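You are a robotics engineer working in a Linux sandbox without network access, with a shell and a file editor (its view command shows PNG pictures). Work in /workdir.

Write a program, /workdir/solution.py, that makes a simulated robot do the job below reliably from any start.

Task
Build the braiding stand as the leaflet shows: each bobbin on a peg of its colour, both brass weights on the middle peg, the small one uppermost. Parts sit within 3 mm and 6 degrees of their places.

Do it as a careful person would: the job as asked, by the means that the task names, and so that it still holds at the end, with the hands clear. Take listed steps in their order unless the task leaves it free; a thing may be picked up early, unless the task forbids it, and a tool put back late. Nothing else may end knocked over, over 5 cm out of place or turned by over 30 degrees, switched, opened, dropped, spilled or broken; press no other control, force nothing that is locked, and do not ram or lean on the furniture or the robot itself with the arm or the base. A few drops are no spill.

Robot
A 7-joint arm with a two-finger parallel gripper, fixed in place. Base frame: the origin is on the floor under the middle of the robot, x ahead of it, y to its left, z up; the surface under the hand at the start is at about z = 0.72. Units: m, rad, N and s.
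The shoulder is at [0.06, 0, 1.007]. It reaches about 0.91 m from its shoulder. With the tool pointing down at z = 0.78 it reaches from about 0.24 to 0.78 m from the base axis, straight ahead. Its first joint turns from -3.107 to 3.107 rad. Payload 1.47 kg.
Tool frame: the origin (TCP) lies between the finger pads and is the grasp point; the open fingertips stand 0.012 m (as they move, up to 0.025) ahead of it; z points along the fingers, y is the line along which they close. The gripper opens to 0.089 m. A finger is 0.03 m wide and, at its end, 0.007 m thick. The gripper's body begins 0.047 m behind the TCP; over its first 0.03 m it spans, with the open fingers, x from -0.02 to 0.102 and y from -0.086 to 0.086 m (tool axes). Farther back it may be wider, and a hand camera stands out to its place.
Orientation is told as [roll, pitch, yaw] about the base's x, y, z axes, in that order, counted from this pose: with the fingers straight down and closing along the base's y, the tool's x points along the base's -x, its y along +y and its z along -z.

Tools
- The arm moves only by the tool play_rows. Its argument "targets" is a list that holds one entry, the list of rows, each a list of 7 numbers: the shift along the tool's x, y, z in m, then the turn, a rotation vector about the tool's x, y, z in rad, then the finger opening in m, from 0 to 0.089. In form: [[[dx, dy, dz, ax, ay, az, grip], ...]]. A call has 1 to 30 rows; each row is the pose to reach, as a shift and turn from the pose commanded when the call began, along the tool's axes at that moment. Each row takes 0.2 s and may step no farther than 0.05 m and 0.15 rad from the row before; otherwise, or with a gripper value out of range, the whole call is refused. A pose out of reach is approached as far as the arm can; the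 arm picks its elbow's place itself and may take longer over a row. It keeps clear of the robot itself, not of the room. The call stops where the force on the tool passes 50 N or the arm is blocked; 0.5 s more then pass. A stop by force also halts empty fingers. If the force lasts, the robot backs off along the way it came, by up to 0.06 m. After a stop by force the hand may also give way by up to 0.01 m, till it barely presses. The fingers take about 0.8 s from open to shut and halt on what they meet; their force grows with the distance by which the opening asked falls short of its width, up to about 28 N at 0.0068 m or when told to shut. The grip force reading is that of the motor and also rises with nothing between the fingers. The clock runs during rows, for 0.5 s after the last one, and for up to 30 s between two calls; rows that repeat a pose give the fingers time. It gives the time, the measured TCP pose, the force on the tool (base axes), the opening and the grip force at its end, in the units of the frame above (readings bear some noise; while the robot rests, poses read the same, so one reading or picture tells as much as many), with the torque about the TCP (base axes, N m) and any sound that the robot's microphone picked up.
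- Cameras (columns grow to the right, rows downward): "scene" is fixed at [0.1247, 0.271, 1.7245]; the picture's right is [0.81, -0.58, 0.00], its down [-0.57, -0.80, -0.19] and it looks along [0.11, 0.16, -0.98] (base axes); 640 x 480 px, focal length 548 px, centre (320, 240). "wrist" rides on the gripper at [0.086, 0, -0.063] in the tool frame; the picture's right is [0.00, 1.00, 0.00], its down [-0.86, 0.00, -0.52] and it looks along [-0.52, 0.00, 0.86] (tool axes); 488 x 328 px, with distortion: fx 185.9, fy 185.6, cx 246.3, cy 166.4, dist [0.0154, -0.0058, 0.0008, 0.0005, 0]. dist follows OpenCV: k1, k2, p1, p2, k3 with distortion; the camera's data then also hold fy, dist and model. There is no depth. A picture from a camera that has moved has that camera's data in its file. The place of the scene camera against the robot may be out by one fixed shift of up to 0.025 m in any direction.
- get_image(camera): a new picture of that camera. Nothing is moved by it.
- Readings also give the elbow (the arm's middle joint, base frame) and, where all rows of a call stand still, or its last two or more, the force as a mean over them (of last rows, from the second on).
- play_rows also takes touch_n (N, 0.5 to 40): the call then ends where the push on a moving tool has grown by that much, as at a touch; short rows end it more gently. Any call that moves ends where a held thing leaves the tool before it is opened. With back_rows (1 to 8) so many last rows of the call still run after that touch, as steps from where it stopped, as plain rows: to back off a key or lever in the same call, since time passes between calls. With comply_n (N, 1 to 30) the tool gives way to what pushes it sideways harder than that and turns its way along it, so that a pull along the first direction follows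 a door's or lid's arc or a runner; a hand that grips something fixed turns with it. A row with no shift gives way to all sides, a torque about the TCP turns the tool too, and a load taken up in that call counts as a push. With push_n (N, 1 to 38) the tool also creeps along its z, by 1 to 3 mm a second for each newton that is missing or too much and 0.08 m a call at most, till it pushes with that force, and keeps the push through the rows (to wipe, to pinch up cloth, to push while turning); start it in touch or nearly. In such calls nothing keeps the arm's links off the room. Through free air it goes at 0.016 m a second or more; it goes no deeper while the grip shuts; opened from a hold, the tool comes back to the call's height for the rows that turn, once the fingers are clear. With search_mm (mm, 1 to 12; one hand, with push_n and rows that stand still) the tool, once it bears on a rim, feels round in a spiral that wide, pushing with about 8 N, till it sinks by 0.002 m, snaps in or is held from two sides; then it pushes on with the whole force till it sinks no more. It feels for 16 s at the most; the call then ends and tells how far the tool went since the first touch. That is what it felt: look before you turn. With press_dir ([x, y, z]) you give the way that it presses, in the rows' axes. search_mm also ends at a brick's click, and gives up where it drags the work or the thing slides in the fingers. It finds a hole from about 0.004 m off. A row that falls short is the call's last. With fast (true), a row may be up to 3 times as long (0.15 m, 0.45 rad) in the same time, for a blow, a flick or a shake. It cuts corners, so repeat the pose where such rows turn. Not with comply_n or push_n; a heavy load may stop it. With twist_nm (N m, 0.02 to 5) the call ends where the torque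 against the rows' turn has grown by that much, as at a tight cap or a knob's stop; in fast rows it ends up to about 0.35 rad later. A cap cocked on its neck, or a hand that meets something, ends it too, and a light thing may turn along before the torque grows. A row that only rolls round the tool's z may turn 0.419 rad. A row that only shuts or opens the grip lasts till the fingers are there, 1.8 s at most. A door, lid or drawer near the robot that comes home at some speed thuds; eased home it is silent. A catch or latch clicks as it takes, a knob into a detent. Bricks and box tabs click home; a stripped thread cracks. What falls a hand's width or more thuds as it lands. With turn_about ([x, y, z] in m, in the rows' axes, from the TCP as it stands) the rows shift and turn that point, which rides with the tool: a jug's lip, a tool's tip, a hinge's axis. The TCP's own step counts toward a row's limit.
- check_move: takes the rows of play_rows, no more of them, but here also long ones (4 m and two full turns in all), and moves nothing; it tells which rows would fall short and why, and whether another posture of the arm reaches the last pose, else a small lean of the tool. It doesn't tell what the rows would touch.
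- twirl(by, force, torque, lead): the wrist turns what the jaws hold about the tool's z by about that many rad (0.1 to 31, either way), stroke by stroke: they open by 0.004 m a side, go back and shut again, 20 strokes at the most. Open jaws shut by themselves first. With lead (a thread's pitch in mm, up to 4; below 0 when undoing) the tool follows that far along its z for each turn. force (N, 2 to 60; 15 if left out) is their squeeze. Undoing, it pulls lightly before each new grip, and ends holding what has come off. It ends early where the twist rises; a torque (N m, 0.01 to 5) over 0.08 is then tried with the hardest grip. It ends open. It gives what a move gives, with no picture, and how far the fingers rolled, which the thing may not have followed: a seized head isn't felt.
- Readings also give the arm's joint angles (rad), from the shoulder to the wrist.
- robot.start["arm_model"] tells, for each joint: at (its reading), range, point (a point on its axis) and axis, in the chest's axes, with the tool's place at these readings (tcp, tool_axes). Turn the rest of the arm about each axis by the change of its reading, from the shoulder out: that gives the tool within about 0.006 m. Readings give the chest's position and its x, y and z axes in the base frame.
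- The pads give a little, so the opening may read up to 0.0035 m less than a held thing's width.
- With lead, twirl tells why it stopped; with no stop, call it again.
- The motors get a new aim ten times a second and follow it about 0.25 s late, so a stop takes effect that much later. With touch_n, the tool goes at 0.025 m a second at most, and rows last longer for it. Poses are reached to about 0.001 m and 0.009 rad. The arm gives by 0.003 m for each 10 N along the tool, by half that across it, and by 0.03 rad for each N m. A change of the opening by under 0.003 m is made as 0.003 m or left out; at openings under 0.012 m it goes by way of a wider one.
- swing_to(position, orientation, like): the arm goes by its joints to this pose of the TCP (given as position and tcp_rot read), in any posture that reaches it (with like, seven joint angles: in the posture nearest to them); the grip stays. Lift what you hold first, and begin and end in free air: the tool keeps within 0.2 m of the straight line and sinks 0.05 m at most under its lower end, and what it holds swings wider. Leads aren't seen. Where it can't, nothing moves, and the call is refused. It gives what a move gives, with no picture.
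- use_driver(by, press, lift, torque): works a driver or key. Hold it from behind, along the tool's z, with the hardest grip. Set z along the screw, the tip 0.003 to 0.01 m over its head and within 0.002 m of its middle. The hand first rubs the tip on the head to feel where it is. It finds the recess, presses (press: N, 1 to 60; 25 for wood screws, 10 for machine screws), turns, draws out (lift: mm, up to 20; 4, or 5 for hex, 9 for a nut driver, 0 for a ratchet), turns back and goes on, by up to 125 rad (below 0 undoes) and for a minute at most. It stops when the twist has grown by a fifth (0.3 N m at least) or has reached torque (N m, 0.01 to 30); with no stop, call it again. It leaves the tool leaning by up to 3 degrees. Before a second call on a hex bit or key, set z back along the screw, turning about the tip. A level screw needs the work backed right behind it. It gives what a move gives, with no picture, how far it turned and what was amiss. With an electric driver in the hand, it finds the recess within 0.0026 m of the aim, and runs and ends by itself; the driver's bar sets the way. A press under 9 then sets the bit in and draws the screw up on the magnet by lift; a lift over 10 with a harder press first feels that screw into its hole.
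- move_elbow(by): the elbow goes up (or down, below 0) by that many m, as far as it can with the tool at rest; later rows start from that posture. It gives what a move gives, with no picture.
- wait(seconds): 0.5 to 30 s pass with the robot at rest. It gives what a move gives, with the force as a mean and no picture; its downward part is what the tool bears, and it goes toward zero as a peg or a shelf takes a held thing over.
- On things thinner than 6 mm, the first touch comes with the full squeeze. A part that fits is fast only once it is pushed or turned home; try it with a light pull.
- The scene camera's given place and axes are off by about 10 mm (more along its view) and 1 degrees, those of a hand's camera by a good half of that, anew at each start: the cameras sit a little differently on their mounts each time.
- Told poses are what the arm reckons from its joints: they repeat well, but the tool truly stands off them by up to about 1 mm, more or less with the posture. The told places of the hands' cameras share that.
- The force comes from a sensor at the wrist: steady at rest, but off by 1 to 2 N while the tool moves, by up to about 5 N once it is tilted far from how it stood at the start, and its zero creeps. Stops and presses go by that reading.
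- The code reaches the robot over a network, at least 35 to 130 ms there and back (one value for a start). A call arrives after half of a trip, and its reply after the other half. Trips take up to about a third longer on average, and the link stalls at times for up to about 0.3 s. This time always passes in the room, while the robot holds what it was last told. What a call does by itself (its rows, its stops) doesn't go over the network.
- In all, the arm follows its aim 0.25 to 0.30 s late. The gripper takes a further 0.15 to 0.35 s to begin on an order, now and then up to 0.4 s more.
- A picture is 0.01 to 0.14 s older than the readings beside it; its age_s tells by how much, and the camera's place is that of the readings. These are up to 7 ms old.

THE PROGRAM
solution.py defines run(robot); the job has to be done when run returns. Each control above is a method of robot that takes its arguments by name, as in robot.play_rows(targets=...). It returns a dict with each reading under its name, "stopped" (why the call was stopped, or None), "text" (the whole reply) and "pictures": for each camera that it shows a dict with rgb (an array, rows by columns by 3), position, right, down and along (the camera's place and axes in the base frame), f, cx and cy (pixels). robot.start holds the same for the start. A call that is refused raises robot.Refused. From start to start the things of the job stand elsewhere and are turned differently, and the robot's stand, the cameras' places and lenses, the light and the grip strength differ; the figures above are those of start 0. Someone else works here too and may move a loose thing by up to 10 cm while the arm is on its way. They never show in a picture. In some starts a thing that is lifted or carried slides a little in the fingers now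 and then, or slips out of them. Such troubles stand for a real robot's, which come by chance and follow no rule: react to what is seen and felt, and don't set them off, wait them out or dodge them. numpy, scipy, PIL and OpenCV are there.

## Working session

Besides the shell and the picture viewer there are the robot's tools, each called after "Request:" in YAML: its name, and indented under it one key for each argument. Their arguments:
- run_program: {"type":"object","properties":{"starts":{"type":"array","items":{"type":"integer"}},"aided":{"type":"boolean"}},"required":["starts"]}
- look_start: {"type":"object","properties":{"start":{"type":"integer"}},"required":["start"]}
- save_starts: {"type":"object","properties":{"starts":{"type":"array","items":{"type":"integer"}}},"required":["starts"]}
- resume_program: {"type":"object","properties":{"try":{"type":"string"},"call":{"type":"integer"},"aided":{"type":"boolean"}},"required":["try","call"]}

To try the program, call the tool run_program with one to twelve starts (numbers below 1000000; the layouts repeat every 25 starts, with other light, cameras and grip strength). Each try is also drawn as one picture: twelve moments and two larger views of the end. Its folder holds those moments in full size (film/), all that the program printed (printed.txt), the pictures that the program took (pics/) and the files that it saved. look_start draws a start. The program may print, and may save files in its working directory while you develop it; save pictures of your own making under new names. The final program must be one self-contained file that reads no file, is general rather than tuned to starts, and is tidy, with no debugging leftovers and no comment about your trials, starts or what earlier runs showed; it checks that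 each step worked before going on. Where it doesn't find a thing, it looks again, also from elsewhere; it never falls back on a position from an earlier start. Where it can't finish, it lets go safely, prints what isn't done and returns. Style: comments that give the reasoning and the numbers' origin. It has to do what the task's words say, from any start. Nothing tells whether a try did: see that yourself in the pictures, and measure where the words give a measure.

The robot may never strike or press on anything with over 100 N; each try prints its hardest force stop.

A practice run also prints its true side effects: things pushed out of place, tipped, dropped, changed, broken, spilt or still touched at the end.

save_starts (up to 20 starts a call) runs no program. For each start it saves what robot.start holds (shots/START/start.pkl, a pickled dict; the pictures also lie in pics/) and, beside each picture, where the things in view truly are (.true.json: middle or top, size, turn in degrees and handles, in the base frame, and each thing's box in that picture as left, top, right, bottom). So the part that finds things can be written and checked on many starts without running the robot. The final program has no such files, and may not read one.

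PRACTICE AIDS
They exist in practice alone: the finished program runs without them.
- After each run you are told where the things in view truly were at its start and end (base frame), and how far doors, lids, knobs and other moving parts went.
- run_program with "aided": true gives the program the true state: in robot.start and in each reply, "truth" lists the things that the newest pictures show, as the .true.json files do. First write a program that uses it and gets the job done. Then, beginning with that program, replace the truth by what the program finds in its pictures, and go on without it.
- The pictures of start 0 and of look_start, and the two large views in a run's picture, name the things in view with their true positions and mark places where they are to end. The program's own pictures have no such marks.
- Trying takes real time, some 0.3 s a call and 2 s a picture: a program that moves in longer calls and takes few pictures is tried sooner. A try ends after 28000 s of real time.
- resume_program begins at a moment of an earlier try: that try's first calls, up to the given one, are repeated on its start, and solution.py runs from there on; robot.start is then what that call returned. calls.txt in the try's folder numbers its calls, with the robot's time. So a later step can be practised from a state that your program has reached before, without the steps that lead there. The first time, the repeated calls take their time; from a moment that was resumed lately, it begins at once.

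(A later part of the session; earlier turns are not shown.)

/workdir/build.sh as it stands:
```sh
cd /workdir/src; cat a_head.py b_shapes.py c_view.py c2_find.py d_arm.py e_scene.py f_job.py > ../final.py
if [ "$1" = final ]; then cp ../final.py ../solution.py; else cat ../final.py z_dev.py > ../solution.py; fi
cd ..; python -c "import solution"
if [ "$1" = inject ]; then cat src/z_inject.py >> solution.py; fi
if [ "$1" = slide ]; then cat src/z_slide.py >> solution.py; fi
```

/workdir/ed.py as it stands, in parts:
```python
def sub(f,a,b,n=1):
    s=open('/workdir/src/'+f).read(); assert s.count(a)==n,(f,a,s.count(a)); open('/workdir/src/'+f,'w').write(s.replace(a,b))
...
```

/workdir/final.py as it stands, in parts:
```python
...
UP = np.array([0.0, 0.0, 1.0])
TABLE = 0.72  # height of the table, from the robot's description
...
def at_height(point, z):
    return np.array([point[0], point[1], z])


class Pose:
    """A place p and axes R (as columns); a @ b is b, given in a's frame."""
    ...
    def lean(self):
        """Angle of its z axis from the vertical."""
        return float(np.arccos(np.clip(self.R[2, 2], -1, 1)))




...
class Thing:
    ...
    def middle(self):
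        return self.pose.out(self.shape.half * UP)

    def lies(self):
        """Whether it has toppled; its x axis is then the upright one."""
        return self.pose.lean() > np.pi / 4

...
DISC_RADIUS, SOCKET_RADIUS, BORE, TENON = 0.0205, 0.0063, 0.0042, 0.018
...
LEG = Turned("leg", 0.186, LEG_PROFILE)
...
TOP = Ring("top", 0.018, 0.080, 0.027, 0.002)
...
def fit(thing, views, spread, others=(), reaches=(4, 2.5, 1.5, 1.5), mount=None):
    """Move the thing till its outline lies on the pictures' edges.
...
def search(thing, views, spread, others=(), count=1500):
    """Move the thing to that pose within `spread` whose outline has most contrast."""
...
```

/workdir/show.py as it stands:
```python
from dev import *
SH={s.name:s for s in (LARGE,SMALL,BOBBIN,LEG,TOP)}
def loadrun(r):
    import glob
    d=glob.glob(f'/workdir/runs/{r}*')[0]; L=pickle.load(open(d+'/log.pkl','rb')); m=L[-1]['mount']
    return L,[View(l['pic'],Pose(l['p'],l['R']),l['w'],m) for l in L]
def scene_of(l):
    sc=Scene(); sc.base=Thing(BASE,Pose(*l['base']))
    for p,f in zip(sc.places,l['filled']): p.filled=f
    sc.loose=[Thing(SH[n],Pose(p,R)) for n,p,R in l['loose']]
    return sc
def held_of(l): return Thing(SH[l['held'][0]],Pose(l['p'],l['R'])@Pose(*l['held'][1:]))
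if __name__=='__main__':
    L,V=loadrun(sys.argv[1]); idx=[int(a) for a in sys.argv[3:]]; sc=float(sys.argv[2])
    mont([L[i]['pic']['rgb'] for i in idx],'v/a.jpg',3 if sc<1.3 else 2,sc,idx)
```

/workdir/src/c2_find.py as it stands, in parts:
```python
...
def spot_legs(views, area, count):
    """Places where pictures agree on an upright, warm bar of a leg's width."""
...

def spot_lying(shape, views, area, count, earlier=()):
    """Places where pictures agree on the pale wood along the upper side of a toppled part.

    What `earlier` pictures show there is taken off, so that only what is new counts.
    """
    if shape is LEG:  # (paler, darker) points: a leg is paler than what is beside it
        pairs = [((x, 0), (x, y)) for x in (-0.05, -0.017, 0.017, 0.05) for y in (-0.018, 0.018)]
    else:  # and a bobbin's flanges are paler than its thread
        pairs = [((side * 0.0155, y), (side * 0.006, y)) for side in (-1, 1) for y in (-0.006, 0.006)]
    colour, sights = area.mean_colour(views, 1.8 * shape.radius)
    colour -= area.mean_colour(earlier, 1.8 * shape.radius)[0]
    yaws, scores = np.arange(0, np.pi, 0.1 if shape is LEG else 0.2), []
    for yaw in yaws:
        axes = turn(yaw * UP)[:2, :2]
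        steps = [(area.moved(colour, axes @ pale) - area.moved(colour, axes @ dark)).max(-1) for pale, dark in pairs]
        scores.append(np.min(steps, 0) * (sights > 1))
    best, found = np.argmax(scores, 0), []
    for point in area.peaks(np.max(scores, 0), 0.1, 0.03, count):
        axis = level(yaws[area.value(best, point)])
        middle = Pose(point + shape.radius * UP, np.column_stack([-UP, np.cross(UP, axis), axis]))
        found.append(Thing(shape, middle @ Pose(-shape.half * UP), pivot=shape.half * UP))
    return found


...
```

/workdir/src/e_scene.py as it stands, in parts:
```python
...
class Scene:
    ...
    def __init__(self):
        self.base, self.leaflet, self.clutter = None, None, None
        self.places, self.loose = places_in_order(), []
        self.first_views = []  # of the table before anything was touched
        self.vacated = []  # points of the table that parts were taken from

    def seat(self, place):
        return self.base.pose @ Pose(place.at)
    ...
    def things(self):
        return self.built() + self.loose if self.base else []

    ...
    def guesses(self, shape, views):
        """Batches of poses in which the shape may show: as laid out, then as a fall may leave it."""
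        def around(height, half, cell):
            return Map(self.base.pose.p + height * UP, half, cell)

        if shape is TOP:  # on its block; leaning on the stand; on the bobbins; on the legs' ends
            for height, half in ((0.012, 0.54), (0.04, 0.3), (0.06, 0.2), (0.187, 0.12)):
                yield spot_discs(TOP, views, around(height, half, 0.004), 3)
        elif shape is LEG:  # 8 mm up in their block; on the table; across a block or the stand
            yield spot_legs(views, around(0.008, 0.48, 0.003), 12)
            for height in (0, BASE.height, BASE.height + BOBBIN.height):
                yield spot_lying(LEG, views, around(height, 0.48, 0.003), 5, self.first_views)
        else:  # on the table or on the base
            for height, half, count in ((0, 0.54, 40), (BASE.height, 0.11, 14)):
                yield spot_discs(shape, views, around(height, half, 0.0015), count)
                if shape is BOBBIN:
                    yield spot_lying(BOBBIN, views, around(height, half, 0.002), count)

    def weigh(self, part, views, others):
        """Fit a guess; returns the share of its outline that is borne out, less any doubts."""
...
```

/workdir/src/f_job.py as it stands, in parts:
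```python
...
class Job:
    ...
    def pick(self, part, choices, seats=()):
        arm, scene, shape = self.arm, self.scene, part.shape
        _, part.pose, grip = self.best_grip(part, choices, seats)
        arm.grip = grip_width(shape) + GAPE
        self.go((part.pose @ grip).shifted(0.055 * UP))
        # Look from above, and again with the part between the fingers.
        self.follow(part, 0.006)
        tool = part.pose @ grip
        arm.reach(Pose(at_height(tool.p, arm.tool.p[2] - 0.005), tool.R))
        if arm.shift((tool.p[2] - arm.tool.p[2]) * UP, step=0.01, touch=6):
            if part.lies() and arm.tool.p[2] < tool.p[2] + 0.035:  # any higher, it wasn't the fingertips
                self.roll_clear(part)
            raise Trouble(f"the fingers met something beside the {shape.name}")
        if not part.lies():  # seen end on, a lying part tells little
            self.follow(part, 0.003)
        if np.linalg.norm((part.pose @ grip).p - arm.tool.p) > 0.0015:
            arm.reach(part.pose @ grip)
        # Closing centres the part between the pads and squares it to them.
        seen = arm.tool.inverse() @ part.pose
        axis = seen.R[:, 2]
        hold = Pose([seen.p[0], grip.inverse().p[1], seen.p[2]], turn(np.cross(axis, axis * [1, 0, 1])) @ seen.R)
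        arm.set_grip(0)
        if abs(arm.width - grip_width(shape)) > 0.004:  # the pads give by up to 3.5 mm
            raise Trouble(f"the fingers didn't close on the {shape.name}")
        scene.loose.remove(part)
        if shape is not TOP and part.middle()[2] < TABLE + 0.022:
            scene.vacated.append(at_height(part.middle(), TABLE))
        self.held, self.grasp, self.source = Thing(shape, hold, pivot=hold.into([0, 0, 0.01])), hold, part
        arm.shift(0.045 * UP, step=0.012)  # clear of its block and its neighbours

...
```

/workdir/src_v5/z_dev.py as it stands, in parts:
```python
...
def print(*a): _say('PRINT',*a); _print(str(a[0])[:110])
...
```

View /workdir/v/a.jpg

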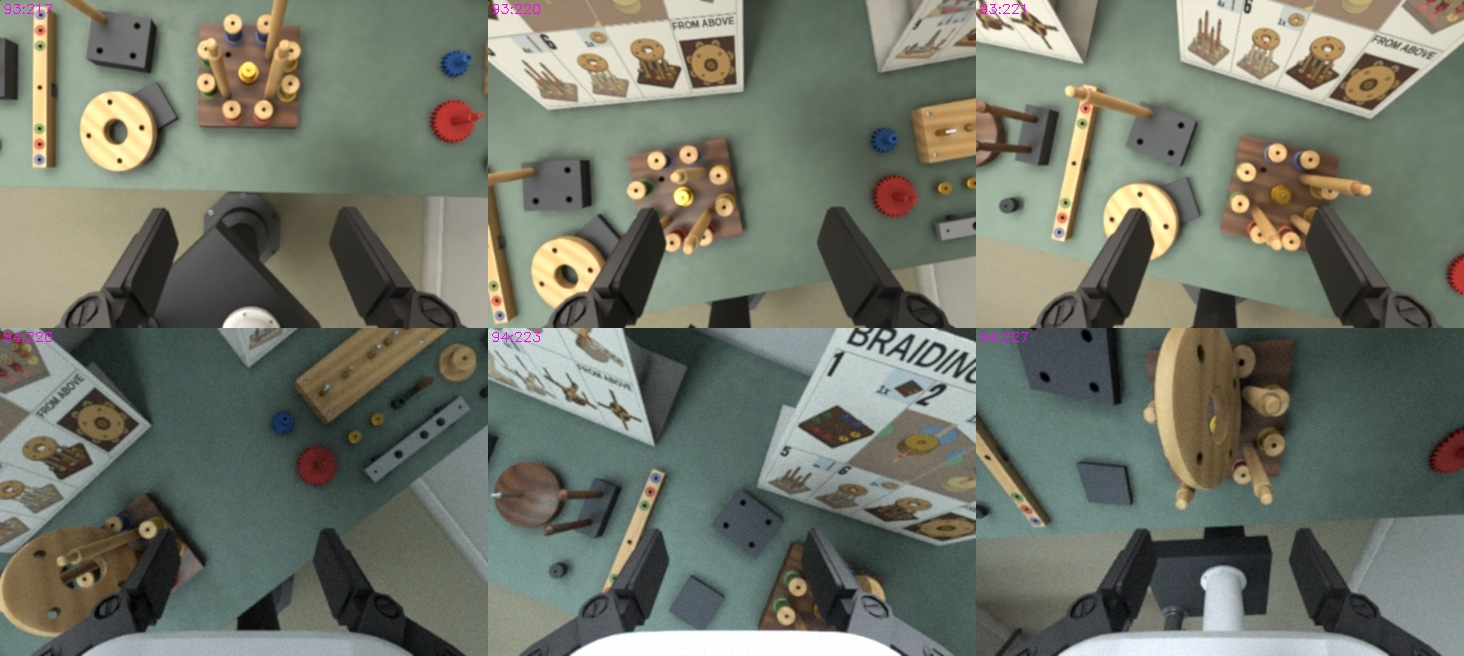

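```bash
cd /workdir && cat > e1.py <<'EOF'
from ed import *
sub('c2_find.py','''def spot_lying(shape, views, area, count, earlier=()):''','''def spot_leaning(foot, views):
    """A leg that has fallen back into its hole in the block, which lets it lean by up to 0.2 rad."""
    leg = Thing(LEG, Pose(foot), pivot=TENON / 2 * UP)
    search(leg, views, [0, 0, 0, 0.22, 0.22, 0])
    fit(leg, views, [0.002, 0.002, 0.003, 0.02, 0.02, 0])
    return leg


def spot_lying(shape, views, area, count, earlier=()):''')
sub('e_scene.py','''        self.vacated = []  # points of the table that parts were taken from
''','''        self.vacated = []  # points of the table that parts were taken from
        self.feet = []  # and where the feet of legs stood in their block
''')
sub('e_scene.py','''        elif shape is LEG:  # 8 mm up in their block; on the table; across a block or the stand
            yield spot_legs(views, around(0.008, 0.48, 0.003), 12)
''','''        elif shape is LEG:  # 8 mm up in their block; leaning there; on the table; across a block or the stand
            yield spot_legs(views, around(0.008, 0.48, 0.003), 12)
            yield [spot_leaning(foot, views) for foot in self.feet]
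''')
sub('f_job.py','''        if shape is not TOP and part.middle()[2] < TABLE + 0.022:
            scene.vacated.append(at_height(part.middle(), TABLE))
''','''        if shape is LEG and not part.lies():
            scene.feet.append(part.pose.p)
        elif shape is not TOP and part.middle()[2] < TABLE + 0.022:
            scene.vacated.append(at_height(part.middle(), TABLE))
''')
EOF
python e1.py && sh build.sh; grep -n "PICK leg\|PRINT\|STOCK" runs/028_start93/dev.txt | cut -c1-220 | tail -32; cat mkresume.py
```

```text
745: 765.6 PRINT Looking again: INJECTED drop
767: 806.3 STOCK [('top', 0.155, 0.498), ('leg', 0.287, 0.583), ('leg', 0.293, 0.674), ('leg', 0.335, 0.62), ('leg', 0.246, 0.637)]
768: 806.3 ==== PICK leg [286.9, 582.6, 728.0] r 0.63
835: 857.8 ==== PICK leg [334.9, 619.7, 728.0] r 0.68
898: 882.1 ==== PICK leg [245.6, 637.0, 728.0] r 0.66
962: 908.3 ==== PICK leg [293.4, 673.8, 728.0] r 0.71
976: 924.3 PRINT Looking again: INJECTED drop
999: 966.4 STOCK [('top', 0.155, 0.498)]
1006: 994.9 STOCK [('top', 0.155, 0.498)]
1015:1031.0 STOCK [('top', 0.155, 0.498)]
1016:1031.0 PRINT Looking again: no leg is in sight
1039:1095.6 STOCK [('top', 0.155, 0.498)]
1046:1124.0 STOCK [('top', 0.155, 0.498)]
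1055:1156.7 STOCK [('top', 0.155, 0.498)]
1056:1156.7 PRINT Looking again: no leg is in sight
1079:1220.7 STOCK [('top', 0.155, 0.498)]
1086:1249.2 STOCK [('top', 0.155, 0.498)]
1095:1286.4 STOCK [('top', 0.155, 0.498)]
1096:1286.4 PRINT Looking again: no leg is in sight
1119:1356.3 STOCK [('top', 0.155, 0.498)]
1126:1386.4 STOCK [('top', 0.155, 0.498)]
1135:1425.8 STOCK [('top', 0.155, 0.498)]
1136:1425.8 PRINT Looking again: no leg is in sight
1159:1496.7 STOCK [('top', 0.155, 0.498)]
1166:1525.4 STOCK [('top', 0.155, 0.498)]
1175:1564.3 STOCK [('top', 0.155, 0.498)]
1176:1564.3 PRINT Looking again: no leg is in sight
1199:1632.3 STOCK [('top', 0.155, 0.498)]
1206:1661.9 STOCK [('top', 0.155, 0.498)]
1215:1702.8 STOCK [('top', 0.155, 0.498)]
1216:1702.8 PRINT Looking again: no leg is in sight
1220:1735.6 PRINT Not fitted: 1 x leg, 1 x top
# usage: mkresume.py run pic  -> appends a tail that restores the job's state at that picture
import sys,pickle,glob
run,pic=sys.argv[1],int(sys.argv[2])
L=pickle.load(open(f'runs/{run}/log.pkl','rb')); print('call',L[pic]['call'],L[pic]['tag'])
open('solution.py','a').write(f'''
PATIENCE=4
_i3=Job.__init__
def _init3(s,r):
    _i3(s,r); L=_pk.load(open('/workdir/runs/{run}/log.pkl','rb')); l=L[{pic}]
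    s.mount[:]=l['mount']; sc=s.scene; sc.base=Thing(BASE,Pose(*l['base']))
    first=[x for x in L[:14] if 'survey' in x['tag'] and 'find_base' not in x['tag']]
    sc.first_views=[View(x['pic'],Pose(x['p'],x['R']),x['w'],s.mount) for x in first]
    b0=Pose(*L[13]['base'])
    for p,f in zip(sc.places,l['filled']):
        p.filled=f
        if p.shape is BOBBIN: p.colour=colour_at((v,b0.out(circle(.7*DISC_RADIUS,BASE.height,12,p.at)[0])) for v in sc.first_views)
    sc.vacated=[at_height(p,TABLE) for n,p,R in L[13]['loose'] if n not in('leg','top') and not any(apart(p,q)<.02 for _,q,_ in l['loose'])]
Job.__init__=_init3
''')
```

```bash
cd /workdir && sed -n 974,980p runs/028_start93/dev.txt | cut -c1-130; sed -i "s/^Job.__init__=_init3/    sc.feet=[p for n,p,R in L[13]['loose'] if n=='leg']\nJob.__init__=_init3/" mkresume.py; cat > t50.py <<'EOF'
from show import *
L,V=loadrun('028_start93')
i0=[i for i,l in enumerate(L) if sum(l['filled'])==13 and 'survey' in l['tag']][0]; print(i0,L[i0]['call'])
feet=[p for n,p,R in L[13]['loose'] if n=='leg']
for f in feet:
    t=time.time(); leg=spot_leaning(f,V[i0:i0+9]); sc=scene_of(L[i0]); sc.loose=[]
    print(np.round(leg.middle(),4),round(np.degrees(leg.pose.lean()),1),round(sc.weigh(leg,V[i0:i0+9],sc.things()),2),np.round(leg.middle(),4),round(time.time()-t,1))
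print([t['centre'] for t in L[i0]['truth'] if 'leg' in t['name']])
EOF
python t50.py
```

```text
 922.9 #439 3 travel<put [293.7, 672.3, 1011.2] F [0.1, 0.1, 0.4] w 38.3 q [1.2, 0.5, 0.1, 1.3, -0.1, 0.9, 0.1]  
 924.3 #440 1 set_grip<travel [293.7, 672.3, 1011.2] F [0.0, 0.1, 0.4] w 0.0 q [1.2, 0.5, 0.1, 1.3, -0.1, 0.9, 0.1]  
 924.3 PRINT Looking again: INJECTED drop
 925.8 #441 1 set_grip<release<empty_hand [293.8, 672.2, 1011.2] F [0.1, 0.0, 0.4] w 12.1 q6 0.89  
 927.6 #442 6 shift<release<empty_hand [294.3, 672.2, 1061.4] F [-0.1, 0.0, 0.3] w 12.1 q6 1.03  
 935.3 #443 30 travel<view_from [499.2, 97.2, 1044.9] F [-0.1, 0.2, 1.0] w 88.7 q [0.5, -0.5, -0.3, 2.5, -0.2, 0.6, 0.2]  
 936.1 #444 1 travel<view_from [499.3, 97.5, 1029.2] F [-0.3, 0.3, 0.6] w 88.7 q [0.5, -0.5, -0.3, 2.5, -0.3, 0.6, 0.2]  
143 445
[0.28   0.5826 0.8219] 3.6 0.17 [0.2799 0.5825 0.8218] 0.4
[0.3187 0.6299 0.8182] 11.8 0.21 [0.3186 0.6299 0.8182] 0.3
[0.2389 0.6274 0.8218] 9.0 0.2 [0.2389 0.6274 0.8218] 0.3
[0.279  0.673  0.8222] 10.1 0.69 [0.279  0.673  0.8222] 0.2
[[0.368, 0.393, 0.819], [0.278, 0.672, 0.823], [0.428, 0.333, 0.819], [0.487, 0.393, 0.819]]
```

```bash
cd /workdir && sh build.sh && python mkresume.py 028_start93 143 && tail -4 solution.py | cut -c1-100; sed -n 441,446p runs/028_start93/calls.txt | cut -c1-100
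```

```text
call 445 look<view_from<survey
        if p.shape is BOBBIN: p.colour=colour_at((v,b0.out(circle(.7*DISC_RADIUS,BASE.height,12,p.at
    sc.vacated=[at_height(p,TABLE) for n,p,R in L[13]['loose'] if n not in('leg','top') and not any(
    sc.feet=[p for n,p,R in L[13]['loose'] if n=='leg']
Job.__init__=_init3
441 925.8 s play_rows
442 927.6 s play_rows
443 935.3 s play_rows
444 936.1 s play_rows
445 936.2 s get_image
446 939.5 s play_rows
```

Request:
resume_program:
  try: "028_start93"
  call: 442
  aided: true

```text
start 93: the program ran to its end; ended at 1034 s after 56 calls; force stops 0; side effects: none; picture: runs/029_start93/film.png
truly, at the start (base frame, m): braiding stand base middle [0.428, 0.393, 0.747], turned -45.0 degrees; large counterweight middle [0.558, 0.478, 0.726], turned 26.0 degrees; small counterweight middle [0.326, 0.218, 0.726], turned 154.0 degrees; red braiding bobbin middle [0.509, 0.125, 0.738], turned -138.0 degrees; red braiding bobbin middle [0.726, 0.311, 0.738], turned -64.0 degrees; yellow braiding bobbin middle [0.442, 0.185, 0.738], turned 167.0 degrees; yellow braiding bobbin middle [0.491, 0.023, 0.738], turned 163.0 degrees; blue braiding bobbin middle [0.365, 0.175, 0.738], turned 120.0 degrees; blue braiding bobbin middle [0.642, 0.26, 0.738], turned 156.0 degrees; green braiding bobbin middle [0.544, 0.074, 0.738], turned 73.0 degrees; green braiding bobbin middle [0.7, 0.197, 0.738], turned -171.0 degrees; braiding stand leg middle [0.245, 0.637, 0.821], turned -53.0 degrees; braiding stand leg middle [0.293, 0.673, 0.821], turned -53.0 degrees; braiding stand leg middle [0.287, 0.583, 0.821], turned -53.0 degrees; braiding stand leg middle [0.334, 0.619, 0.821], turned -53.0 degrees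; braiding stand top middle [0.155, 0.497, 0.739], turned -82.0 degrees
truly, at the end (base frame, m): braiding stand base middle [0.428, 0.393, 0.747], turned -45.0 degrees; red braiding bobbin middle [0.352, 0.359, 0.762], turned -91.0 degrees; red braiding bobbin middle [0.394, 0.317, 0.762], turned -17.0 degrees; yellow braiding bobbin middle [0.461, 0.317, 0.762], turned -128.0 degrees; yellow braiding bobbin middle [0.504, 0.359, 0.762], turned 147.0 degrees; blue braiding bobbin middle [0.504, 0.427, 0.762], turned 135.0 degrees; blue braiding bobbin middle [0.461, 0.469, 0.762], turned 140.0 degrees; green braiding bobbin middle [0.394, 0.469, 0.762], turned 167.0 degrees; green braiding bobbin middle [0.352, 0.426, 0.762], turned -75.0 degrees; braiding stand leg middle [0.368, 0.393, 0.819], turned -77.0 degrees; braiding stand leg middle [0.428, 0.452, 0.819], turned -99.0 degrees; braiding stand leg middle [0.428, 0.333, 0.819], turned -119.0 degrees; braiding stand leg middle [0.487, 0.393, 0.819], turned -78.0 degrees; braiding stand top middle [0.428, 0.393, 0.903], turned -135.0 degrees; rest block middle [0.231, 0.492, 0.727], turned -14.0 degrees; leg block middle [0.29, 0.628, 0.733], turned -53.0 degrees
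The stand is built.
```

```bash
cd /workdir && sh build.sh final && awk 'length>118{print FILENAME": "FNR": "length}' solution.py; python -m pyflakes solution.py 2>&1 | head; grep -n -i "trial\|debug\|start [0-9]\|earlier run\|truth\|open(" solution.py; wc -l solution.py; cp solution.py final_a.py
```

```text
python3.13: No module named pyflakes
1625 solution.py
```

Request:
run_program:
  starts: [100,101,102,103,104,105,106,107,108,109,110,111]

```text
start 100: the program ran to its end; ended at 506 s after 308 calls; force stops 0; side effects: none; picture: runs/030_start100/film.png
truly, at the start (base frame, m): braiding stand base middle [0.282, 0.475, 0.747], turned -45.0 degrees; large counterweight middle [0.132, 0.376, 0.726], turned -17.0 degrees; small counterweight middle [0.361, 0.153, 0.726], turned -127.0 degrees; red braiding bobbin middle [0.407, 0.225, 0.738], turned 155.0 degrees; red braiding bobbin middle [0.561, 0.367, 0.738], turned -135.0 degrees; yellow braiding bobbin middle [0.586, 0.294, 0.738], turned -27.0 degrees; yellow braiding bobbin middle [0.215, 0.298, 0.738], turned -57.0 degrees; blue braiding bobbin middle [0.501, 0.318, 0.738], turned 89.0 degrees; blue braiding bobbin middle [0.264, 0.22, 0.738], turned 33.0 degrees; green braiding bobbin middle [0.503, 0.428, 0.738], turned 48.0 degrees; green braiding bobbin middle [0.39, 0.319, 0.738], turned -133.0 degrees; braiding stand leg middle [0.138, 0.65, 0.821], turned -20.0 degrees; braiding stand leg middle [0.158, 0.707, 0.821], turned -20.0 degrees; braiding stand leg middle [0.202, 0.627, 0.821], turned -20.0 degrees; braiding stand leg middle [0.222, 0.684, 0.821], turned -20.0 degrees; braiding stand top middle [0.017, 0.564, 0.743], turned -31.0 degrees
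truly, at the end (base frame, m): braiding stand base middle [0.282, 0.475, 0.747], turned -45.0 degrees; red braiding bobbin middle [0.248, 0.398, 0.762], turned -149.0 degrees; red braiding bobbin middle [0.206, 0.44, 0.762], turned -89.0 degrees; yellow braiding bobbin middle [0.317, 0.399, 0.762], turned 68.0 degrees; yellow braiding bobbin middle [0.359, 0.441, 0.762], turned -13.0 degrees; blue braiding bobbin middle [0.316, 0.552, 0.762], turned 64.0 degrees; blue braiding bobbin middle [0.359, 0.509, 0.762], turned -22.0 degrees; green braiding bobbin middle [0.205, 0.508, 0.762], turned 133.0 degrees; green braiding bobbin middle [0.248, 0.55, 0.762], turned -179.0 degrees; braiding stand leg middle [0.223, 0.474, 0.819], turned -54.0 degrees; braiding stand leg middle [0.282, 0.534, 0.819], turned -55.0 degrees; braiding stand leg middle [0.283, 0.415, 0.819], turned -44.0 degrees; braiding stand leg middle [0.341, 0.475, 0.819], turned -54.0 degrees; braiding stand top middle [0.282, 0.475, 0.903], turned -45.0 degrees; leaflet middle [0.548, 0.65, 0.853], turned -43.0 degrees; leg block middle [0.18, 0.667, 0.733], turned -20.0 degrees
Looking again: stopped in row 1: the held thing left the tool
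The stand is built.

start 101: the program ran to its end; ended at 458 s after 281 calls; force stops 0; side effects: none; picture: runs/030_start101/film.png
truly, at the start (base frame, m): braiding stand base middle [0.392, 0.357, 0.747], turned -45.0 degrees; large counterweight middle [0.194, 0.31, 0.726], turned -118.0 degrees; small counterweight middle [0.489, 0.097, 0.726], turned 156.0 degrees; red braiding bobbin middle [0.708, 0.266, 0.738], turned -159.0 degrees; red braiding bobbin middle [0.364, 0.182, 0.738], turned 73.0 degrees; yellow braiding bobbin middle [0.682, 0.193, 0.738], turned 16.0 degrees; yellow braiding bobbin middle [0.503, -0.003, 0.738], turned 128.0 degrees; blue braiding bobbin middle [0.47, 0.039, 0.738], turned -35.0 degrees; blue braiding bobbin middle [0.601, 0.328, 0.738], turned 73.0 degrees; green braiding bobbin middle [0.37, 0.065, 0.738], turned -24.0 degrees; green braiding bobbin middle [0.576, 0.147, 0.738], turned -87.0 degrees; braiding stand leg middle [0.248, 0.572, 0.821], turned -45.0 degrees; braiding stand leg middle [0.29, 0.615, 0.821], turned -45.0 degrees; braiding stand leg middle [0.296, 0.524, 0.821], turned -45.0 degrees; braiding stand leg middle [0.338, 0.567, 0.821], turned -45.0 degrees; braiding stand top middle [0.104, 0.437, 0.74], turned 166.0 degrees
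truly, at the end (base frame, m): braiding stand base middle [0.392, 0.357, 0.747], turned -45.0 degrees; red braiding bobbin middle [0.316, 0.324, 0.762], turned 168.0 degrees; red braiding bobbin middle [0.358, 0.281, 0.762], turned -32.0 degrees; yellow braiding bobbin middle [0.427, 0.281, 0.762], turned -19.0 degrees; yellow braiding bobbin middle [0.468, 0.324, 0.762], turned -158.0 degrees; blue braiding bobbin middle [0.469, 0.391, 0.762], turned 11.0 degrees; blue braiding bobbin middle [0.426, 0.434, 0.762], turned 88.0 degrees; green braiding bobbin middle [0.316, 0.391, 0.762], turned -19.0 degrees; green braiding bobbin middle [0.359, 0.434, 0.762], turned -42.0 degrees; braiding stand leg middle [0.333, 0.357, 0.819], turned -70.0 degrees; braiding stand leg middle [0.393, 0.417, 0.819], turned -70.0 degrees; braiding stand leg middle [0.392, 0.298, 0.819], turned -70.0 degrees; braiding stand leg middle [0.452, 0.357, 0.819], turned -70.0 degrees; braiding stand top middle [0.393, 0.357, 0.903], turned 135.0 degrees; leg block middle [0.293, 0.569, 0.733], turned -45.0 degrees; leaflet middle [0.589, 0.554, 0.853], turned -45.0 degrees
The stand is built.

start 102: the program ran to its end; ended at 490 s after 293 calls; force stops 0; side effects: none; picture: runs/030_start102/film.png
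truly, at the start (base frame, m): braiding stand base middle [0.48, -0.017, 0.747], turned -87.0 degrees; large counterweight middle [0.316, 0.067, 0.726], turned 1.0 degrees; small counterweight middle [0.329, -0.144, 0.726], turned -129.0 degrees; red braiding bobbin middle [0.305, -0.35, 0.738], turned 127.0 degrees; red braiding bobbin middle [0.465, -0.316, 0.738], turned -72.0 degrees; yellow braiding bobbin middle [0.538, -0.231, 0.738], turned 164.0 degrees; yellow braiding bobbin middle [0.557, -0.353, 0.738], turned 60.0 degrees; blue braiding bobbin middle [0.308, -0.021, 0.738], turned 9.0 degrees; blue braiding bobbin middle [0.383, -0.29, 0.738], turned 70.0 degrees; green braiding bobbin middle [0.429, -0.197, 0.738], turned -145.0 degrees; green braiding bobbin middle [0.324, -0.228, 0.738], turned 174.0 degrees; braiding stand leg middle [0.476, 0.249, 0.821], turned -80.0 degrees; braiding stand leg middle [0.535, 0.259, 0.821], turned -80.0 degrees; braiding stand leg middle [0.487, 0.182, 0.821], turned -80.0 degrees; braiding stand leg middle [0.547, 0.192, 0.821], turned -80.0 degrees; braiding stand top middle [0.289, 0.252, 0.741], turned 16.0 degrees
truly, at the end (base frame, m): braiding stand base middle [0.48, -0.017, 0.747], turned -87.0 degrees; red braiding bobbin middle [0.404, -0.051, 0.762], turned 160.0 degrees; red braiding bobbin middle [0.401, 0.008, 0.762], turned -120.0 degrees; yellow braiding bobbin middle [0.515, -0.093, 0.762], turned -142.0 degrees; blue braiding bobbin middle [0.56, -0.042, 0.762], turned -148.0 degrees; blue braiding bobbin middle [0.556, 0.017, 0.762], turned 123.0 degrees; green braiding bobbin middle [0.505, 0.062, 0.762], turned -91.0 degrees; green braiding bobbin middle [0.446, 0.059, 0.762], turned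 -33.0 degrees; braiding stand leg middle [0.436, 0.022, 0.819], turned -107.0 degrees; braiding stand leg middle [0.52, 0.027, 0.819], turned -107.0 degrees; braiding stand leg middle [0.441, -0.062, 0.819], turned -117.0 degrees; braiding stand leg middle [0.525, -0.057, 0.819], turned -117.0 degrees; braiding stand top middle [0.481, -0.018, 0.903], turned 3.0 degrees; leaflet middle [0.734, 0.076, 0.853], turned -95.0 degrees; leg block middle [0.511, 0.221, 0.733], turned -80.0 degrees; rest block middle [0.336, 0.214, 0.727], turned -102.0 degrees
The stand is built.

start 103: the program ran to its end; ended at 661 s after 336 calls; force stops 0; side effects: none; picture: runs/030_start103/film.png
truly, at the start (base frame, m): braiding stand base middle [0.518, 0.089, 0.747], turned -78.0 degrees; large counterweight middle [0.333, 0.011, 0.726], turned -100.0 degrees; small counterweight middle [0.363, -0.078, 0.726], turned -161.0 degrees; red braiding bobbin middle [0.579, -0.236, 0.738], turned 79.0 degrees; red braiding bobbin middle [0.316, 0.083, 0.738], turned 52.0 degrees; yellow braiding bobbin middle [0.528, -0.157, 0.738], turned 120.0 degrees; yellow braiding bobbin middle [0.308, -0.191, 0.738], turned 127.0 degrees; blue braiding bobbin middle [0.369, -0.177, 0.738], turned 20.0 degrees; blue braiding bobbin middle [0.533, -0.088, 0.738], turned 44.0 degrees; green braiding bobbin middle [0.405, -0.257, 0.738], turned 111.0 degrees; green braiding bobbin middle [0.459, -0.128, 0.738], turned -92.0 degrees; braiding stand leg middle [0.501, 0.322, 0.821], turned -91.0 degrees; braiding stand leg middle [0.561, 0.321, 0.821], turned -91.0 degrees; braiding stand leg middle [0.499, 0.254, 0.821], turned -91.0 degrees; braiding stand leg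 middle [0.559, 0.253, 0.821], turned -91.0 degrees; braiding stand top middle [0.282, 0.333, 0.742], turned 105.0 degrees
truly, at the end (base frame, m): braiding stand base middle [0.519, 0.089, 0.747], turned -78.0 degrees; large counterweight middle [0.518, 0.09, 0.75], turned -58.0 degrees; small counterweight middle [0.519, 0.089, 0.763], turned -119.0 degrees; red braiding bobbin middle [0.436, 0.103, 0.762], turned 43.0 degrees; red braiding bobbin middle [0.448, 0.044, 0.762], turned -106.0 degrees; yellow braiding bobbin middle [0.564, 0.02, 0.762], turned -168.0 degrees; yellow braiding bobbin middle [0.506, 0.007, 0.762], turned 149.0 degrees; blue braiding bobbin middle [0.601, 0.077, 0.762], turned -138.0 degrees; blue braiding bobbin middle [0.589, 0.135, 0.762], turned -14.0 degrees; green braiding bobbin middle [0.532, 0.172, 0.762], turned -146.0 degrees; green braiding bobbin middle [0.473, 0.16, 0.762], turned -2.0 degrees; braiding stand leg middle [0.469, 0.122, 0.819], turned -109.0 degrees; braiding stand leg middle [0.551, 0.139, 0.819], turned -109.0 degrees; braiding stand leg middle [0.486, 0.04, 0.819], turned -119.0 degrees; braiding stand leg middle [0.568, 0.057, 0.819], turned -119.0 degrees; braiding stand top middle [0.519, 0.09, 0.903], turned 102.0 degrees
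Looking again: stopped in row 4: the held thing left the tool
The stand is built.

start 104: the program ran to its end; ended at 462 s after 281 calls; force stops 0; side effects: none; picture: runs/030_start104/film.png
truly, at the start (base frame, m): braiding stand base middle [0.355, 0.419, 0.747], turned -48.0 degrees; large counterweight middle [0.164, 0.401, 0.726], turned 64.0 degrees; small counterweight middle [0.211, 0.347, 0.726], turned -37.0 degrees; red braiding bobbin middle [0.568, 0.342, 0.738], turned 118.0 degrees; red braiding bobbin middle [0.538, 0.5, 0.738], turned -45.0 degrees; yellow braiding bobbin middle [0.71, 0.379, 0.738], turned -152.0 degrees; yellow braiding bobbin middle [0.453, 0.255, 0.738], turned 163.0 degrees; blue braiding bobbin middle [0.598, 0.233, 0.738], turned 113.0 degrees; blue braiding bobbin middle [0.418, 0.562, 0.738], turned 112.0 degrees; green braiding bobbin middle [0.524, 0.117, 0.738], turned 113.0 degrees; green braiding bobbin middle [0.498, 0.192, 0.738], turned -152.0 degrees; braiding stand leg middle [0.242, 0.662, 0.821], turned -55.0 degrees; braiding stand leg middle [0.291, 0.696, 0.821], turned -55.0 degrees; braiding stand leg middle [0.28, 0.606, 0.821], turned -55.0 degrees; braiding stand leg middle [0.33, 0.64, 0.821], turned -55.0 degrees; braiding stand top middle [0.123, 0.568, 0.738], turned -41.0 degrees
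truly, at the end (base frame, m): braiding stand base middle [0.355, 0.419, 0.747], turned -48.0 degrees; red braiding bobbin middle [0.318, 0.345, 0.762], turned 69.0 degrees; red braiding bobbin middle [0.278, 0.389, 0.762], turned 7.0 degrees; yellow braiding bobbin middle [0.386, 0.342, 0.762], turned -179.0 degrees; blue braiding bobbin middle [0.393, 0.494, 0.762], turned -174.0 degrees; blue braiding bobbin middle [0.434, 0.45, 0.762], turned 134.0 degrees; green braiding bobbin middle [0.281, 0.457, 0.762], turned -173.0 degrees; green braiding bobbin middle [0.325, 0.498, 0.762], turned -100.0 degrees; braiding stand leg middle [0.296, 0.422, 0.819], turned -83.0 degrees; braiding stand leg middle [0.358, 0.479, 0.819], turned -83.0 degrees; braiding stand leg middle [0.353, 0.36, 0.819], turned -73.0 degrees; braiding stand leg middle [0.415, 0.417, 0.819], turned -73.0 degrees; braiding stand top middle [0.356, 0.42, 0.903], turned -137.0 degrees; rest block middle [0.191, 0.504, 0.727], turned -43.0 degrees; leg block middle [0.286, 0.651, 0.733], turned -55.0 degrees; leaflet middle [0.584, 0.689, 0.853], turned -41.0 degrees
The stand is built.

start 105: the program ran to its end; ended at 528 s after 303 calls; force stops 0; side effects: none; picture: runs/030_start105/film.png
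truly, at the start (base frame, m): braiding stand base middle [0.359, 0.414, 0.747], turned 59.0 degrees; large counterweight middle [0.187, 0.313, 0.726], turned -84.0 degrees; small counterweight middle [0.265, 0.19, 0.726], turned 50.0 degrees; red braiding bobbin middle [0.474, 0.153, 0.738], turned 163.0 degrees; red braiding bobbin middle [0.656, 0.295, 0.738], turned -43.0 degrees; yellow braiding bobbin middle [0.527, 0.27, 0.738], turned 159.0 degrees; yellow braiding bobbin middle [0.305, 0.225, 0.738], turned 71.0 degrees; blue braiding bobbin middle [0.259, 0.277, 0.738], turned 148.0 degrees; blue braiding bobbin middle [0.475, 0.038, 0.738], turned 4.0 degrees; green braiding bobbin middle [0.569, 0.167, 0.738], turned -159.0 degrees; green braiding bobbin middle [0.426, 0.112, 0.738], turned 113.0 degrees; braiding stand leg middle [0.205, 0.619, 0.821], turned -39.0 degrees; braiding stand leg middle [0.243, 0.666, 0.821], turned -39.0 degrees; braiding stand leg middle [0.258, 0.577, 0.821], turned -39.0 degrees; braiding stand leg middle [0.296, 0.623, 0.821], turned -39.0 degrees; braiding stand top middle [0.106, 0.526, 0.74], turned -138.0 degrees
truly, at the end (base frame, m): braiding stand base middle [0.36, 0.414, 0.747], turned 59.0 degrees; red braiding bobbin middle [0.411, 0.348, 0.762], turned -54.0 degrees; yellow braiding bobbin middle [0.375, 0.496, 0.762], turned 119.0 degrees; yellow braiding bobbin middle [0.426, 0.465, 0.762], turned 90.0 degrees; blue braiding bobbin middle [0.277, 0.429, 0.762], turned 117.0 degrees; blue braiding bobbin middle [0.308, 0.48, 0.762], turned -27.0 degrees; green braiding bobbin middle [0.293, 0.363, 0.762], turned -40.0 degrees; green braiding bobbin middle [0.344, 0.332, 0.762], turned 21.0 degrees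; braiding stand leg middle [0.302, 0.4, 0.819], turned -60.0 degrees; braiding stand leg middle [0.346, 0.471, 0.819], turned -50.0 degrees; braiding stand leg middle [0.374, 0.356, 0.819], turned -60.0 degrees; braiding stand leg middle [0.417, 0.428, 0.819], turned -70.0 degrees; braiding stand top middle [0.36, 0.414, 0.903], turned 149.0 degrees; rest block middle [0.178, 0.516, 0.727], turned -56.0 degrees; leg block middle [0.251, 0.621, 0.733], turned -39.0 degrees; leaflet middle [0.643, 0.553, 0.853], turned -52.0 degrees
Looking again: the bobbin is not where it was
The stand is built.

start 106: the program ran to its end; ended at 557 s after 324 calls; force stops 0; side effects: none; picture: runs/030_start106/film.png
truly, at the start (base frame, m): braiding stand base middle [0.419, 0.435, 0.747], turned -133.0 degrees; large counterweight middle [0.413, 0.155, 0.726], turned 146.0 degrees; small counterweight middle [0.251, 0.375, 0.726], turned -122.0 degrees; red braiding bobbin middle [0.63, 0.228, 0.738], turned 166.0 degrees; red braiding bobbin middle [0.5, 0.163, 0.738], turned 81.0 degrees; yellow braiding bobbin middle [0.566, 0.255, 0.738], turned -132.0 degrees; yellow braiding bobbin middle [0.387, 0.244, 0.738], turned -67.0 degrees; blue braiding bobbin middle [0.517, 0.307, 0.738], turned 34.0 degrees; blue braiding bobbin middle [0.686, 0.158, 0.738], turned -130.0 degrees; green braiding bobbin middle [0.604, 0.41, 0.738], turned 115.0 degrees; green braiding bobbin middle [0.449, 0.102, 0.738], turned -155.0 degrees; braiding stand leg middle [0.269, 0.624, 0.821], turned -40.0 degrees; braiding stand leg middle [0.308, 0.671, 0.821], turned -40.0 degrees; braiding stand leg middle [0.322, 0.581, 0.821], turned -40.0 degrees; braiding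 stand leg middle [0.36, 0.627, 0.821], turned -40.0 degrees; braiding stand top middle [0.137, 0.504, 0.741], turned -165.0 degrees
truly, at the end (base frame, m): braiding stand base middle [0.419, 0.435, 0.747], turned -133.0 degrees; red braiding bobbin middle [0.382, 0.511, 0.762], turned -158.0 degrees; red braiding bobbin middle [0.342, 0.467, 0.762], turned 87.0 degrees; yellow braiding bobbin middle [0.343, 0.399, 0.762], turned 176.0 degrees; yellow braiding bobbin middle [0.386, 0.358, 0.762], turned -100.0 degrees; blue braiding bobbin middle [0.454, 0.36, 0.762], turned 31.0 degrees; green braiding bobbin middle [0.451, 0.512, 0.762], turned 161.0 degrees; green braiding bobbin middle [0.494, 0.472, 0.762], turned -8.0 degrees; braiding stand leg middle [0.359, 0.434, 0.819], turned -62.0 degrees; braiding stand leg middle [0.417, 0.495, 0.819], turned -63.0 degrees; braiding stand leg middle [0.42, 0.376, 0.819], turned -63.0 degrees; braiding stand leg middle [0.478, 0.437, 0.819], turned -63.0 degrees; braiding stand top middle [0.418, 0.436, 0.903], turned 137.0 degrees; leg block middle [0.315, 0.626, 0.733], turned -40.0 degrees; rest block middle [0.182, 0.471, 0.727], turned -46.0 degrees; leaflet middle [0.665, 0.571, 0.853], turned -45.0 degrees
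Looking again: the base is not where it was
The stand is built.

start 107: the program ran to its end; ended at 494 s after 291 calls; force stops 0; side effects: none; picture: runs/030_start107/film.png
truly, at the start (base frame, m): braiding stand base middle [0.513, 0.191, 0.747], turned -87.0 degrees; large counterweight middle [0.336, 0.279, 0.726], turned -24.0 degrees; small counterweight middle [0.466, 0.044, 0.726], turned 9.0 degrees; red braiding bobbin middle [0.33, -0.06, 0.738], turned 137.0 degrees; red braiding bobbin middle [0.568, -0.169, 0.738], turned -80.0 degrees; yellow braiding bobbin middle [0.466, -0.077, 0.738], turned 13.0 degrees; yellow braiding bobbin middle [0.762, -0.072, 0.738], turned 157.0 degrees; blue braiding bobbin middle [0.346, 0.067, 0.738], turned 163.0 degrees; blue braiding bobbin middle [0.627, 0.007, 0.738], turned -155.0 degrees; green braiding bobbin middle [0.379, -0.167, 0.738], turned -15.0 degrees; green braiding bobbin middle [0.67, 0.199, 0.738], turned 110.0 degrees; braiding stand leg middle [0.538, 0.413, 0.821], turned -73.0 degrees; braiding stand leg middle [0.595, 0.431, 0.821], turned -73.0 degrees; braiding stand leg middle [0.558, 0.349, 0.821], turned -73.0 degrees; braiding stand leg middle [0.615, 0.366, 0.821], turned -73.0 degrees; braiding stand top middle [0.332, 0.464, 0.74], turned -167.0 degrees
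truly, at the end (base frame, m): braiding stand base middle [0.513, 0.191, 0.747], turned -87.0 degrees; red braiding bobbin middle [0.436, 0.157, 0.762], turned -171.0 degrees; yellow braiding bobbin middle [0.546, 0.114, 0.762], turned 6.0 degrees; yellow braiding bobbin middle [0.486, 0.112, 0.762], turned 139.0 degrees; blue braiding bobbin middle [0.592, 0.164, 0.762], turned 166.0 degrees; blue braiding bobbin middle [0.589, 0.224, 0.762], turned -62.0 degrees; green braiding bobbin middle [0.54, 0.27, 0.762], turned -43.0 degrees; braiding stand leg middle [0.469, 0.231, 0.819], turned -60.0 degrees; braiding stand leg middle [0.553, 0.234, 0.819], turned -110.0 degrees; braiding stand leg middle [0.473, 0.147, 0.819], turned -90.0 degrees; braiding stand leg middle [0.557, 0.151, 0.819], turned -100.0 degrees; braiding stand top middle [0.513, 0.191, 0.903], turned -177.0 degrees; leg block middle [0.576, 0.39, 0.733], turned -73.0 degrees; rest block middle [0.377, 0.421, 0.727], turned -87.0 degrees; leaflet middle [0.826, 0.298, 0.853], turned -85.0 degrees
The stand is built.

start 108: the program ran to its end; ended at 487 s after 290 calls; force stops 0; side effects: none; picture: runs/030_start108/film.png
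truly, at the start (base frame, m): braiding stand base middle [0.377, 0.361, 0.747], turned -45.0 degrees; large counterweight middle [0.222, 0.285, 0.726], turned -75.0 degrees; small counterweight middle [0.434, 0.095, 0.726], turned -39.0 degrees; red braiding bobbin middle [0.49, 0.16, 0.738], turned 43.0 degrees; red braiding bobbin middle [0.286, 0.21, 0.738], turned -95.0 degrees; yellow braiding bobbin middle [0.635, 0.273, 0.738], turned -113.0 degrees; yellow braiding bobbin middle [0.486, 0.462, 0.738], turned 7.0 degrees; blue braiding bobbin middle [0.366, 0.146, 0.738], turned 143.0 degrees; blue braiding bobbin middle [0.474, 0.256, 0.738], turned 167.0 degrees; green braiding bobbin middle [0.569, 0.228, 0.738], turned 170.0 degrees; green braiding bobbin middle [0.529, 0.303, 0.738], turned 90.0 degrees; braiding stand leg middle [0.197, 0.64, 0.821], turned -52.0 degrees; braiding stand leg middle [0.244, 0.677, 0.821], turned -52.0 degrees; braiding stand leg middle [0.239, 0.587, 0.821], turned -52.0 degrees; braiding stand leg middle [0.286, 0.624, 0.821], turned -52.0 degrees; braiding stand top middle [0.1, 0.464, 0.741], turned 145.0 degrees
truly, at the end (base frame, m): braiding stand base middle [0.377, 0.361, 0.747], turned -45.0 degrees; red braiding bobbin middle [0.301, 0.327, 0.762], turned 78.0 degrees; red braiding bobbin middle [0.343, 0.284, 0.762], turned 130.0 degrees; yellow braiding bobbin middle [0.411, 0.284, 0.762], turned -128.0 degrees; yellow braiding bobbin middle [0.453, 0.327, 0.762], turned -18.0 degrees; blue braiding bobbin middle [0.453, 0.394, 0.762], turned 178.0 degrees; blue braiding bobbin middle [0.41, 0.437, 0.762], turned 52.0 degrees; green braiding bobbin middle [0.343, 0.437, 0.762], turned -155.0 degrees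; braiding stand leg middle [0.317, 0.361, 0.819], turned -86.0 degrees; braiding stand leg middle [0.377, 0.42, 0.819], turned -77.0 degrees; braiding stand leg middle [0.377, 0.301, 0.819], turned -77.0 degrees; braiding stand leg middle [0.436, 0.36, 0.819], turned -76.0 degrees; braiding stand top middle [0.376, 0.361, 0.903], turned 135.0 degrees; rest block middle [0.124, 0.409, 0.727], turned -47.0 degrees; leaflet middle [0.561, 0.632, 0.853], turned -51.0 degrees; leg block middle [0.242, 0.632, 0.733], turned -52.0 degrees
The stand is built.

start 109: the program ran to its end; ended at 481 s after 303 calls; force stops 0; side effects: none; picture: runs/030_start109/film.png
truly, at the start (base frame, m): braiding stand base middle [0.447, -0.029, 0.747], turned -92.0 degrees; large counterweight middle [0.395, -0.191, 0.726], turned -21.0 degrees; small counterweight middle [0.364, -0.282, 0.726], turned -88.0 degrees; red braiding bobbin middle [0.523, -0.305, 0.738], turned -131.0 degrees; red braiding bobbin middle [0.336, -0.208, 0.738], turned -177.0 degrees; yellow braiding bobbin middle [0.595, -0.143, 0.738], turned 147.0 degrees; yellow braiding bobbin middle [0.389, -0.357, 0.738], turned 110.0 degrees; blue braiding bobbin middle [0.63, -0.217, 0.738], turned -90.0 degrees; blue braiding bobbin middle [0.615, -0.379, 0.738], turned 144.0 degrees; green braiding bobbin middle [0.473, -0.196, 0.738], turned 64.0 degrees; green braiding bobbin middle [0.736, -0.266, 0.738], turned -121.0 degrees; braiding stand leg middle [0.545, 0.245, 0.821], turned -94.0 degrees; braiding stand leg middle [0.605, 0.241, 0.821], turned -94.0 degrees; braiding stand leg middle [0.54, 0.177, 0.821], turned -94.0 degrees; braiding stand leg middle [0.6, 0.173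, 0.821], turned -94.0 degrees; braiding stand top middle [0.37, 0.224, 0.743], turned 66.0 degrees
truly, at the end (base frame, m): braiding stand base middle [0.447, -0.029, 0.747], turned -92.0 degrees; red braiding bobbin middle [0.37, 0.003, 0.762], turned -73.0 degrees; red braiding bobbin middle [0.368, -0.056, 0.762], turned 82.0 degrees; yellow braiding bobbin middle [0.415, -0.106, 0.762], turned 105.0 degrees; yellow braiding bobbin middle [0.474, -0.108, 0.762], turned 149.0 degrees; blue braiding bobbin middle [0.524, -0.061, 0.762], turned 18.0 degrees; blue braiding bobbin middle [0.525, -0.001, 0.762], turned 133.0 degrees; green braiding bobbin middle [0.479, 0.048, 0.762], turned 102.0 degrees; green braiding bobbin middle [0.419, 0.05, 0.762], turned -74.0 degrees; braiding stand leg middle [0.406, 0.014, 0.819], turned -136.0 degrees; braiding stand leg middle [0.49, 0.012, 0.819], turned -116.0 degrees; braiding stand leg middle [0.404, -0.07, 0.819], turned -136.0 degrees; braiding stand leg middle [0.488, -0.072, 0.819], turned -126.0 degrees; braiding stand top middle [0.447, -0.029, 0.903], turned -2.0 degrees; rest block middle [0.398, 0.208, 0.727], turned -73.0 degrees; leg block middle [0.572, 0.209, 0.733], turned -94.0 degrees
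The stand is built.

start 110: the program ran to its end; ended at 551 s after 312 calls; force stops 0; side effects: none; picture: runs/030_start110/film.png
truly, at the start (base frame, m): braiding stand base middle [0.435, 0.415, 0.747], turned 50.0 degrees; large counterweight middle [0.239, 0.327, 0.726], turned 116.0 degrees; small counterweight middle [0.415, 0.218, 0.726], turned 155.0 degrees; red braiding bobbin middle [0.625, 0.341, 0.738], turned 155.0 degrees; red braiding bobbin middle [0.52, 0.243, 0.738], turned 160.0 degrees; yellow braiding bobbin middle [0.59, 0.289, 0.738], turned 75.0 degrees; yellow braiding bobbin middle [0.619, 0.188, 0.738], turned 84.0 degrees; blue braiding bobbin middle [0.682, 0.287, 0.738], turned 176.0 degrees; blue braiding bobbin middle [0.748, 0.31, 0.738], turned 6.0 degrees; green braiding bobbin middle [0.539, 0.136, 0.738], turned 50.0 degrees; green braiding bobbin middle [0.507, 0.074, 0.738], turned 50.0 degrees; braiding stand leg middle [0.293, 0.63, 0.821], turned -48.0 degrees; braiding stand leg middle [0.338, 0.67, 0.821], turned -48.0 degrees; braiding stand leg middle [0.339, 0.58, 0.821], turned -48.0 degrees; braiding stand leg middle [0.383, 0.62, 0.821], turned -48.0 degrees; braiding stand top middle [0.154, 0.513, 0.738], turned -51.0 degrees
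truly, at the end (base frame, m): 
Looking again: stopped in row 13: the held thing left the tool
The stand is built.

start 111: the program ran to its end; ended at 482 s after 283 calls; force stops 0; side effects: none; picture: runs/030_start111/film.png
truly, at the start (base frame, m): braiding stand base middle [0.463, 0.36, 0.747], turned -129.0 degrees; large counterweight middle [0.673, 0.249, 0.726], turned 85.0 degrees; small counterweight middle [0.348, 0.232, 0.726], turned -130.0 degrees; red braiding bobbin middle [0.704, 0.322, 0.738], turned -30.0 degrees; red braiding bobbin middle [0.615, 0.031, 0.738], turned 63.0 degrees; yellow braiding bobbin middle [0.477, 0.01, 0.738], turned 165.0 degrees; yellow braiding bobbin middle [0.769, 0.183, 0.738], turned 4.0 degrees; blue braiding bobbin middle [0.453, 0.096, 0.738], turned 84.0 degrees; blue braiding bobbin middle [0.492, 0.164, 0.738], turned 23.0 degrees; green braiding bobbin middle [0.559, 0.238, 0.738], turned -112.0 degrees; green braiding bobbin middle [0.696, 0.109, 0.738], turned 40.0 degrees; braiding stand leg middle [0.297, 0.62, 0.821], turned -53.0 degrees; braiding stand leg middle [0.345, 0.655, 0.821], turned -53.0 degrees; braiding stand leg middle [0.338, 0.565, 0.821], turned -53.0 degrees; braiding stand leg middle [0.386, 0.601, 0.821], turned -53.0 degrees; braiding stand top middle [0.233, 0.468, 0.743], turned 48.0 degrees
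truly, at the end (base frame, m): braiding stand base middle [0.463, 0.36, 0.747], turned -129.0 degrees; red braiding bobbin middle [0.422, 0.433, 0.762], turned 103.0 degrees; yellow braiding bobbin middle [0.437, 0.281, 0.762], turned 86.0 degrees; blue braiding bobbin middle [0.505, 0.287, 0.762], turned 144.0 degrees; blue braiding bobbin middle [0.543, 0.334, 0.762], turned 14.0 degrees; green braiding bobbin middle [0.536, 0.402, 0.762], turned -102.0 degrees; green braiding bobbin middle [0.49, 0.44, 0.762], turned 81.0 degrees; braiding stand leg middle [0.405, 0.354, 0.819], turned -73.0 degrees; braiding stand leg middle [0.458, 0.419, 0.819], turned -72.0 degrees; braiding stand leg middle [0.469, 0.301, 0.819], turned -73.0 degrees; braiding stand leg middle [0.523, 0.366, 0.819], turned -73.0 degrees; braiding stand top middle [0.464, 0.36, 0.903], turned -39.0 degrees; rest block middle [0.234, 0.434, 0.727], turned -41.0 degrees; leg block middle [0.342, 0.61, 0.733], turned -53.0 degrees; leaflet middle [0.721, 0.519, 0.853], turned -40.0 degrees
The stand is built.
```

```bash
cd /workdir && ls runs/030_start110 runs/030_start110/film; ls runs/030_start110/pics | tail -8; ls runs/030_start110/pics | wc -l
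```

```text
runs/030_start110:
calls.txt
film
film.png
pics
printed.txt
solution.py

runs/030_start110/film:
00_0s.png
01_24s.png
02_72s.png
03_97s.png
04_122s.png
05_154s.png
06_187s.png
07_235s.png
08_294s.png
09_368s.png
10_459s.png
11_551s.png
344_wrist.json
344_wrist.png
346_wrist.json
346_wrist.png
348_wrist.json
348_wrist.png
353_wrist.json
353_wrist.png
200
```

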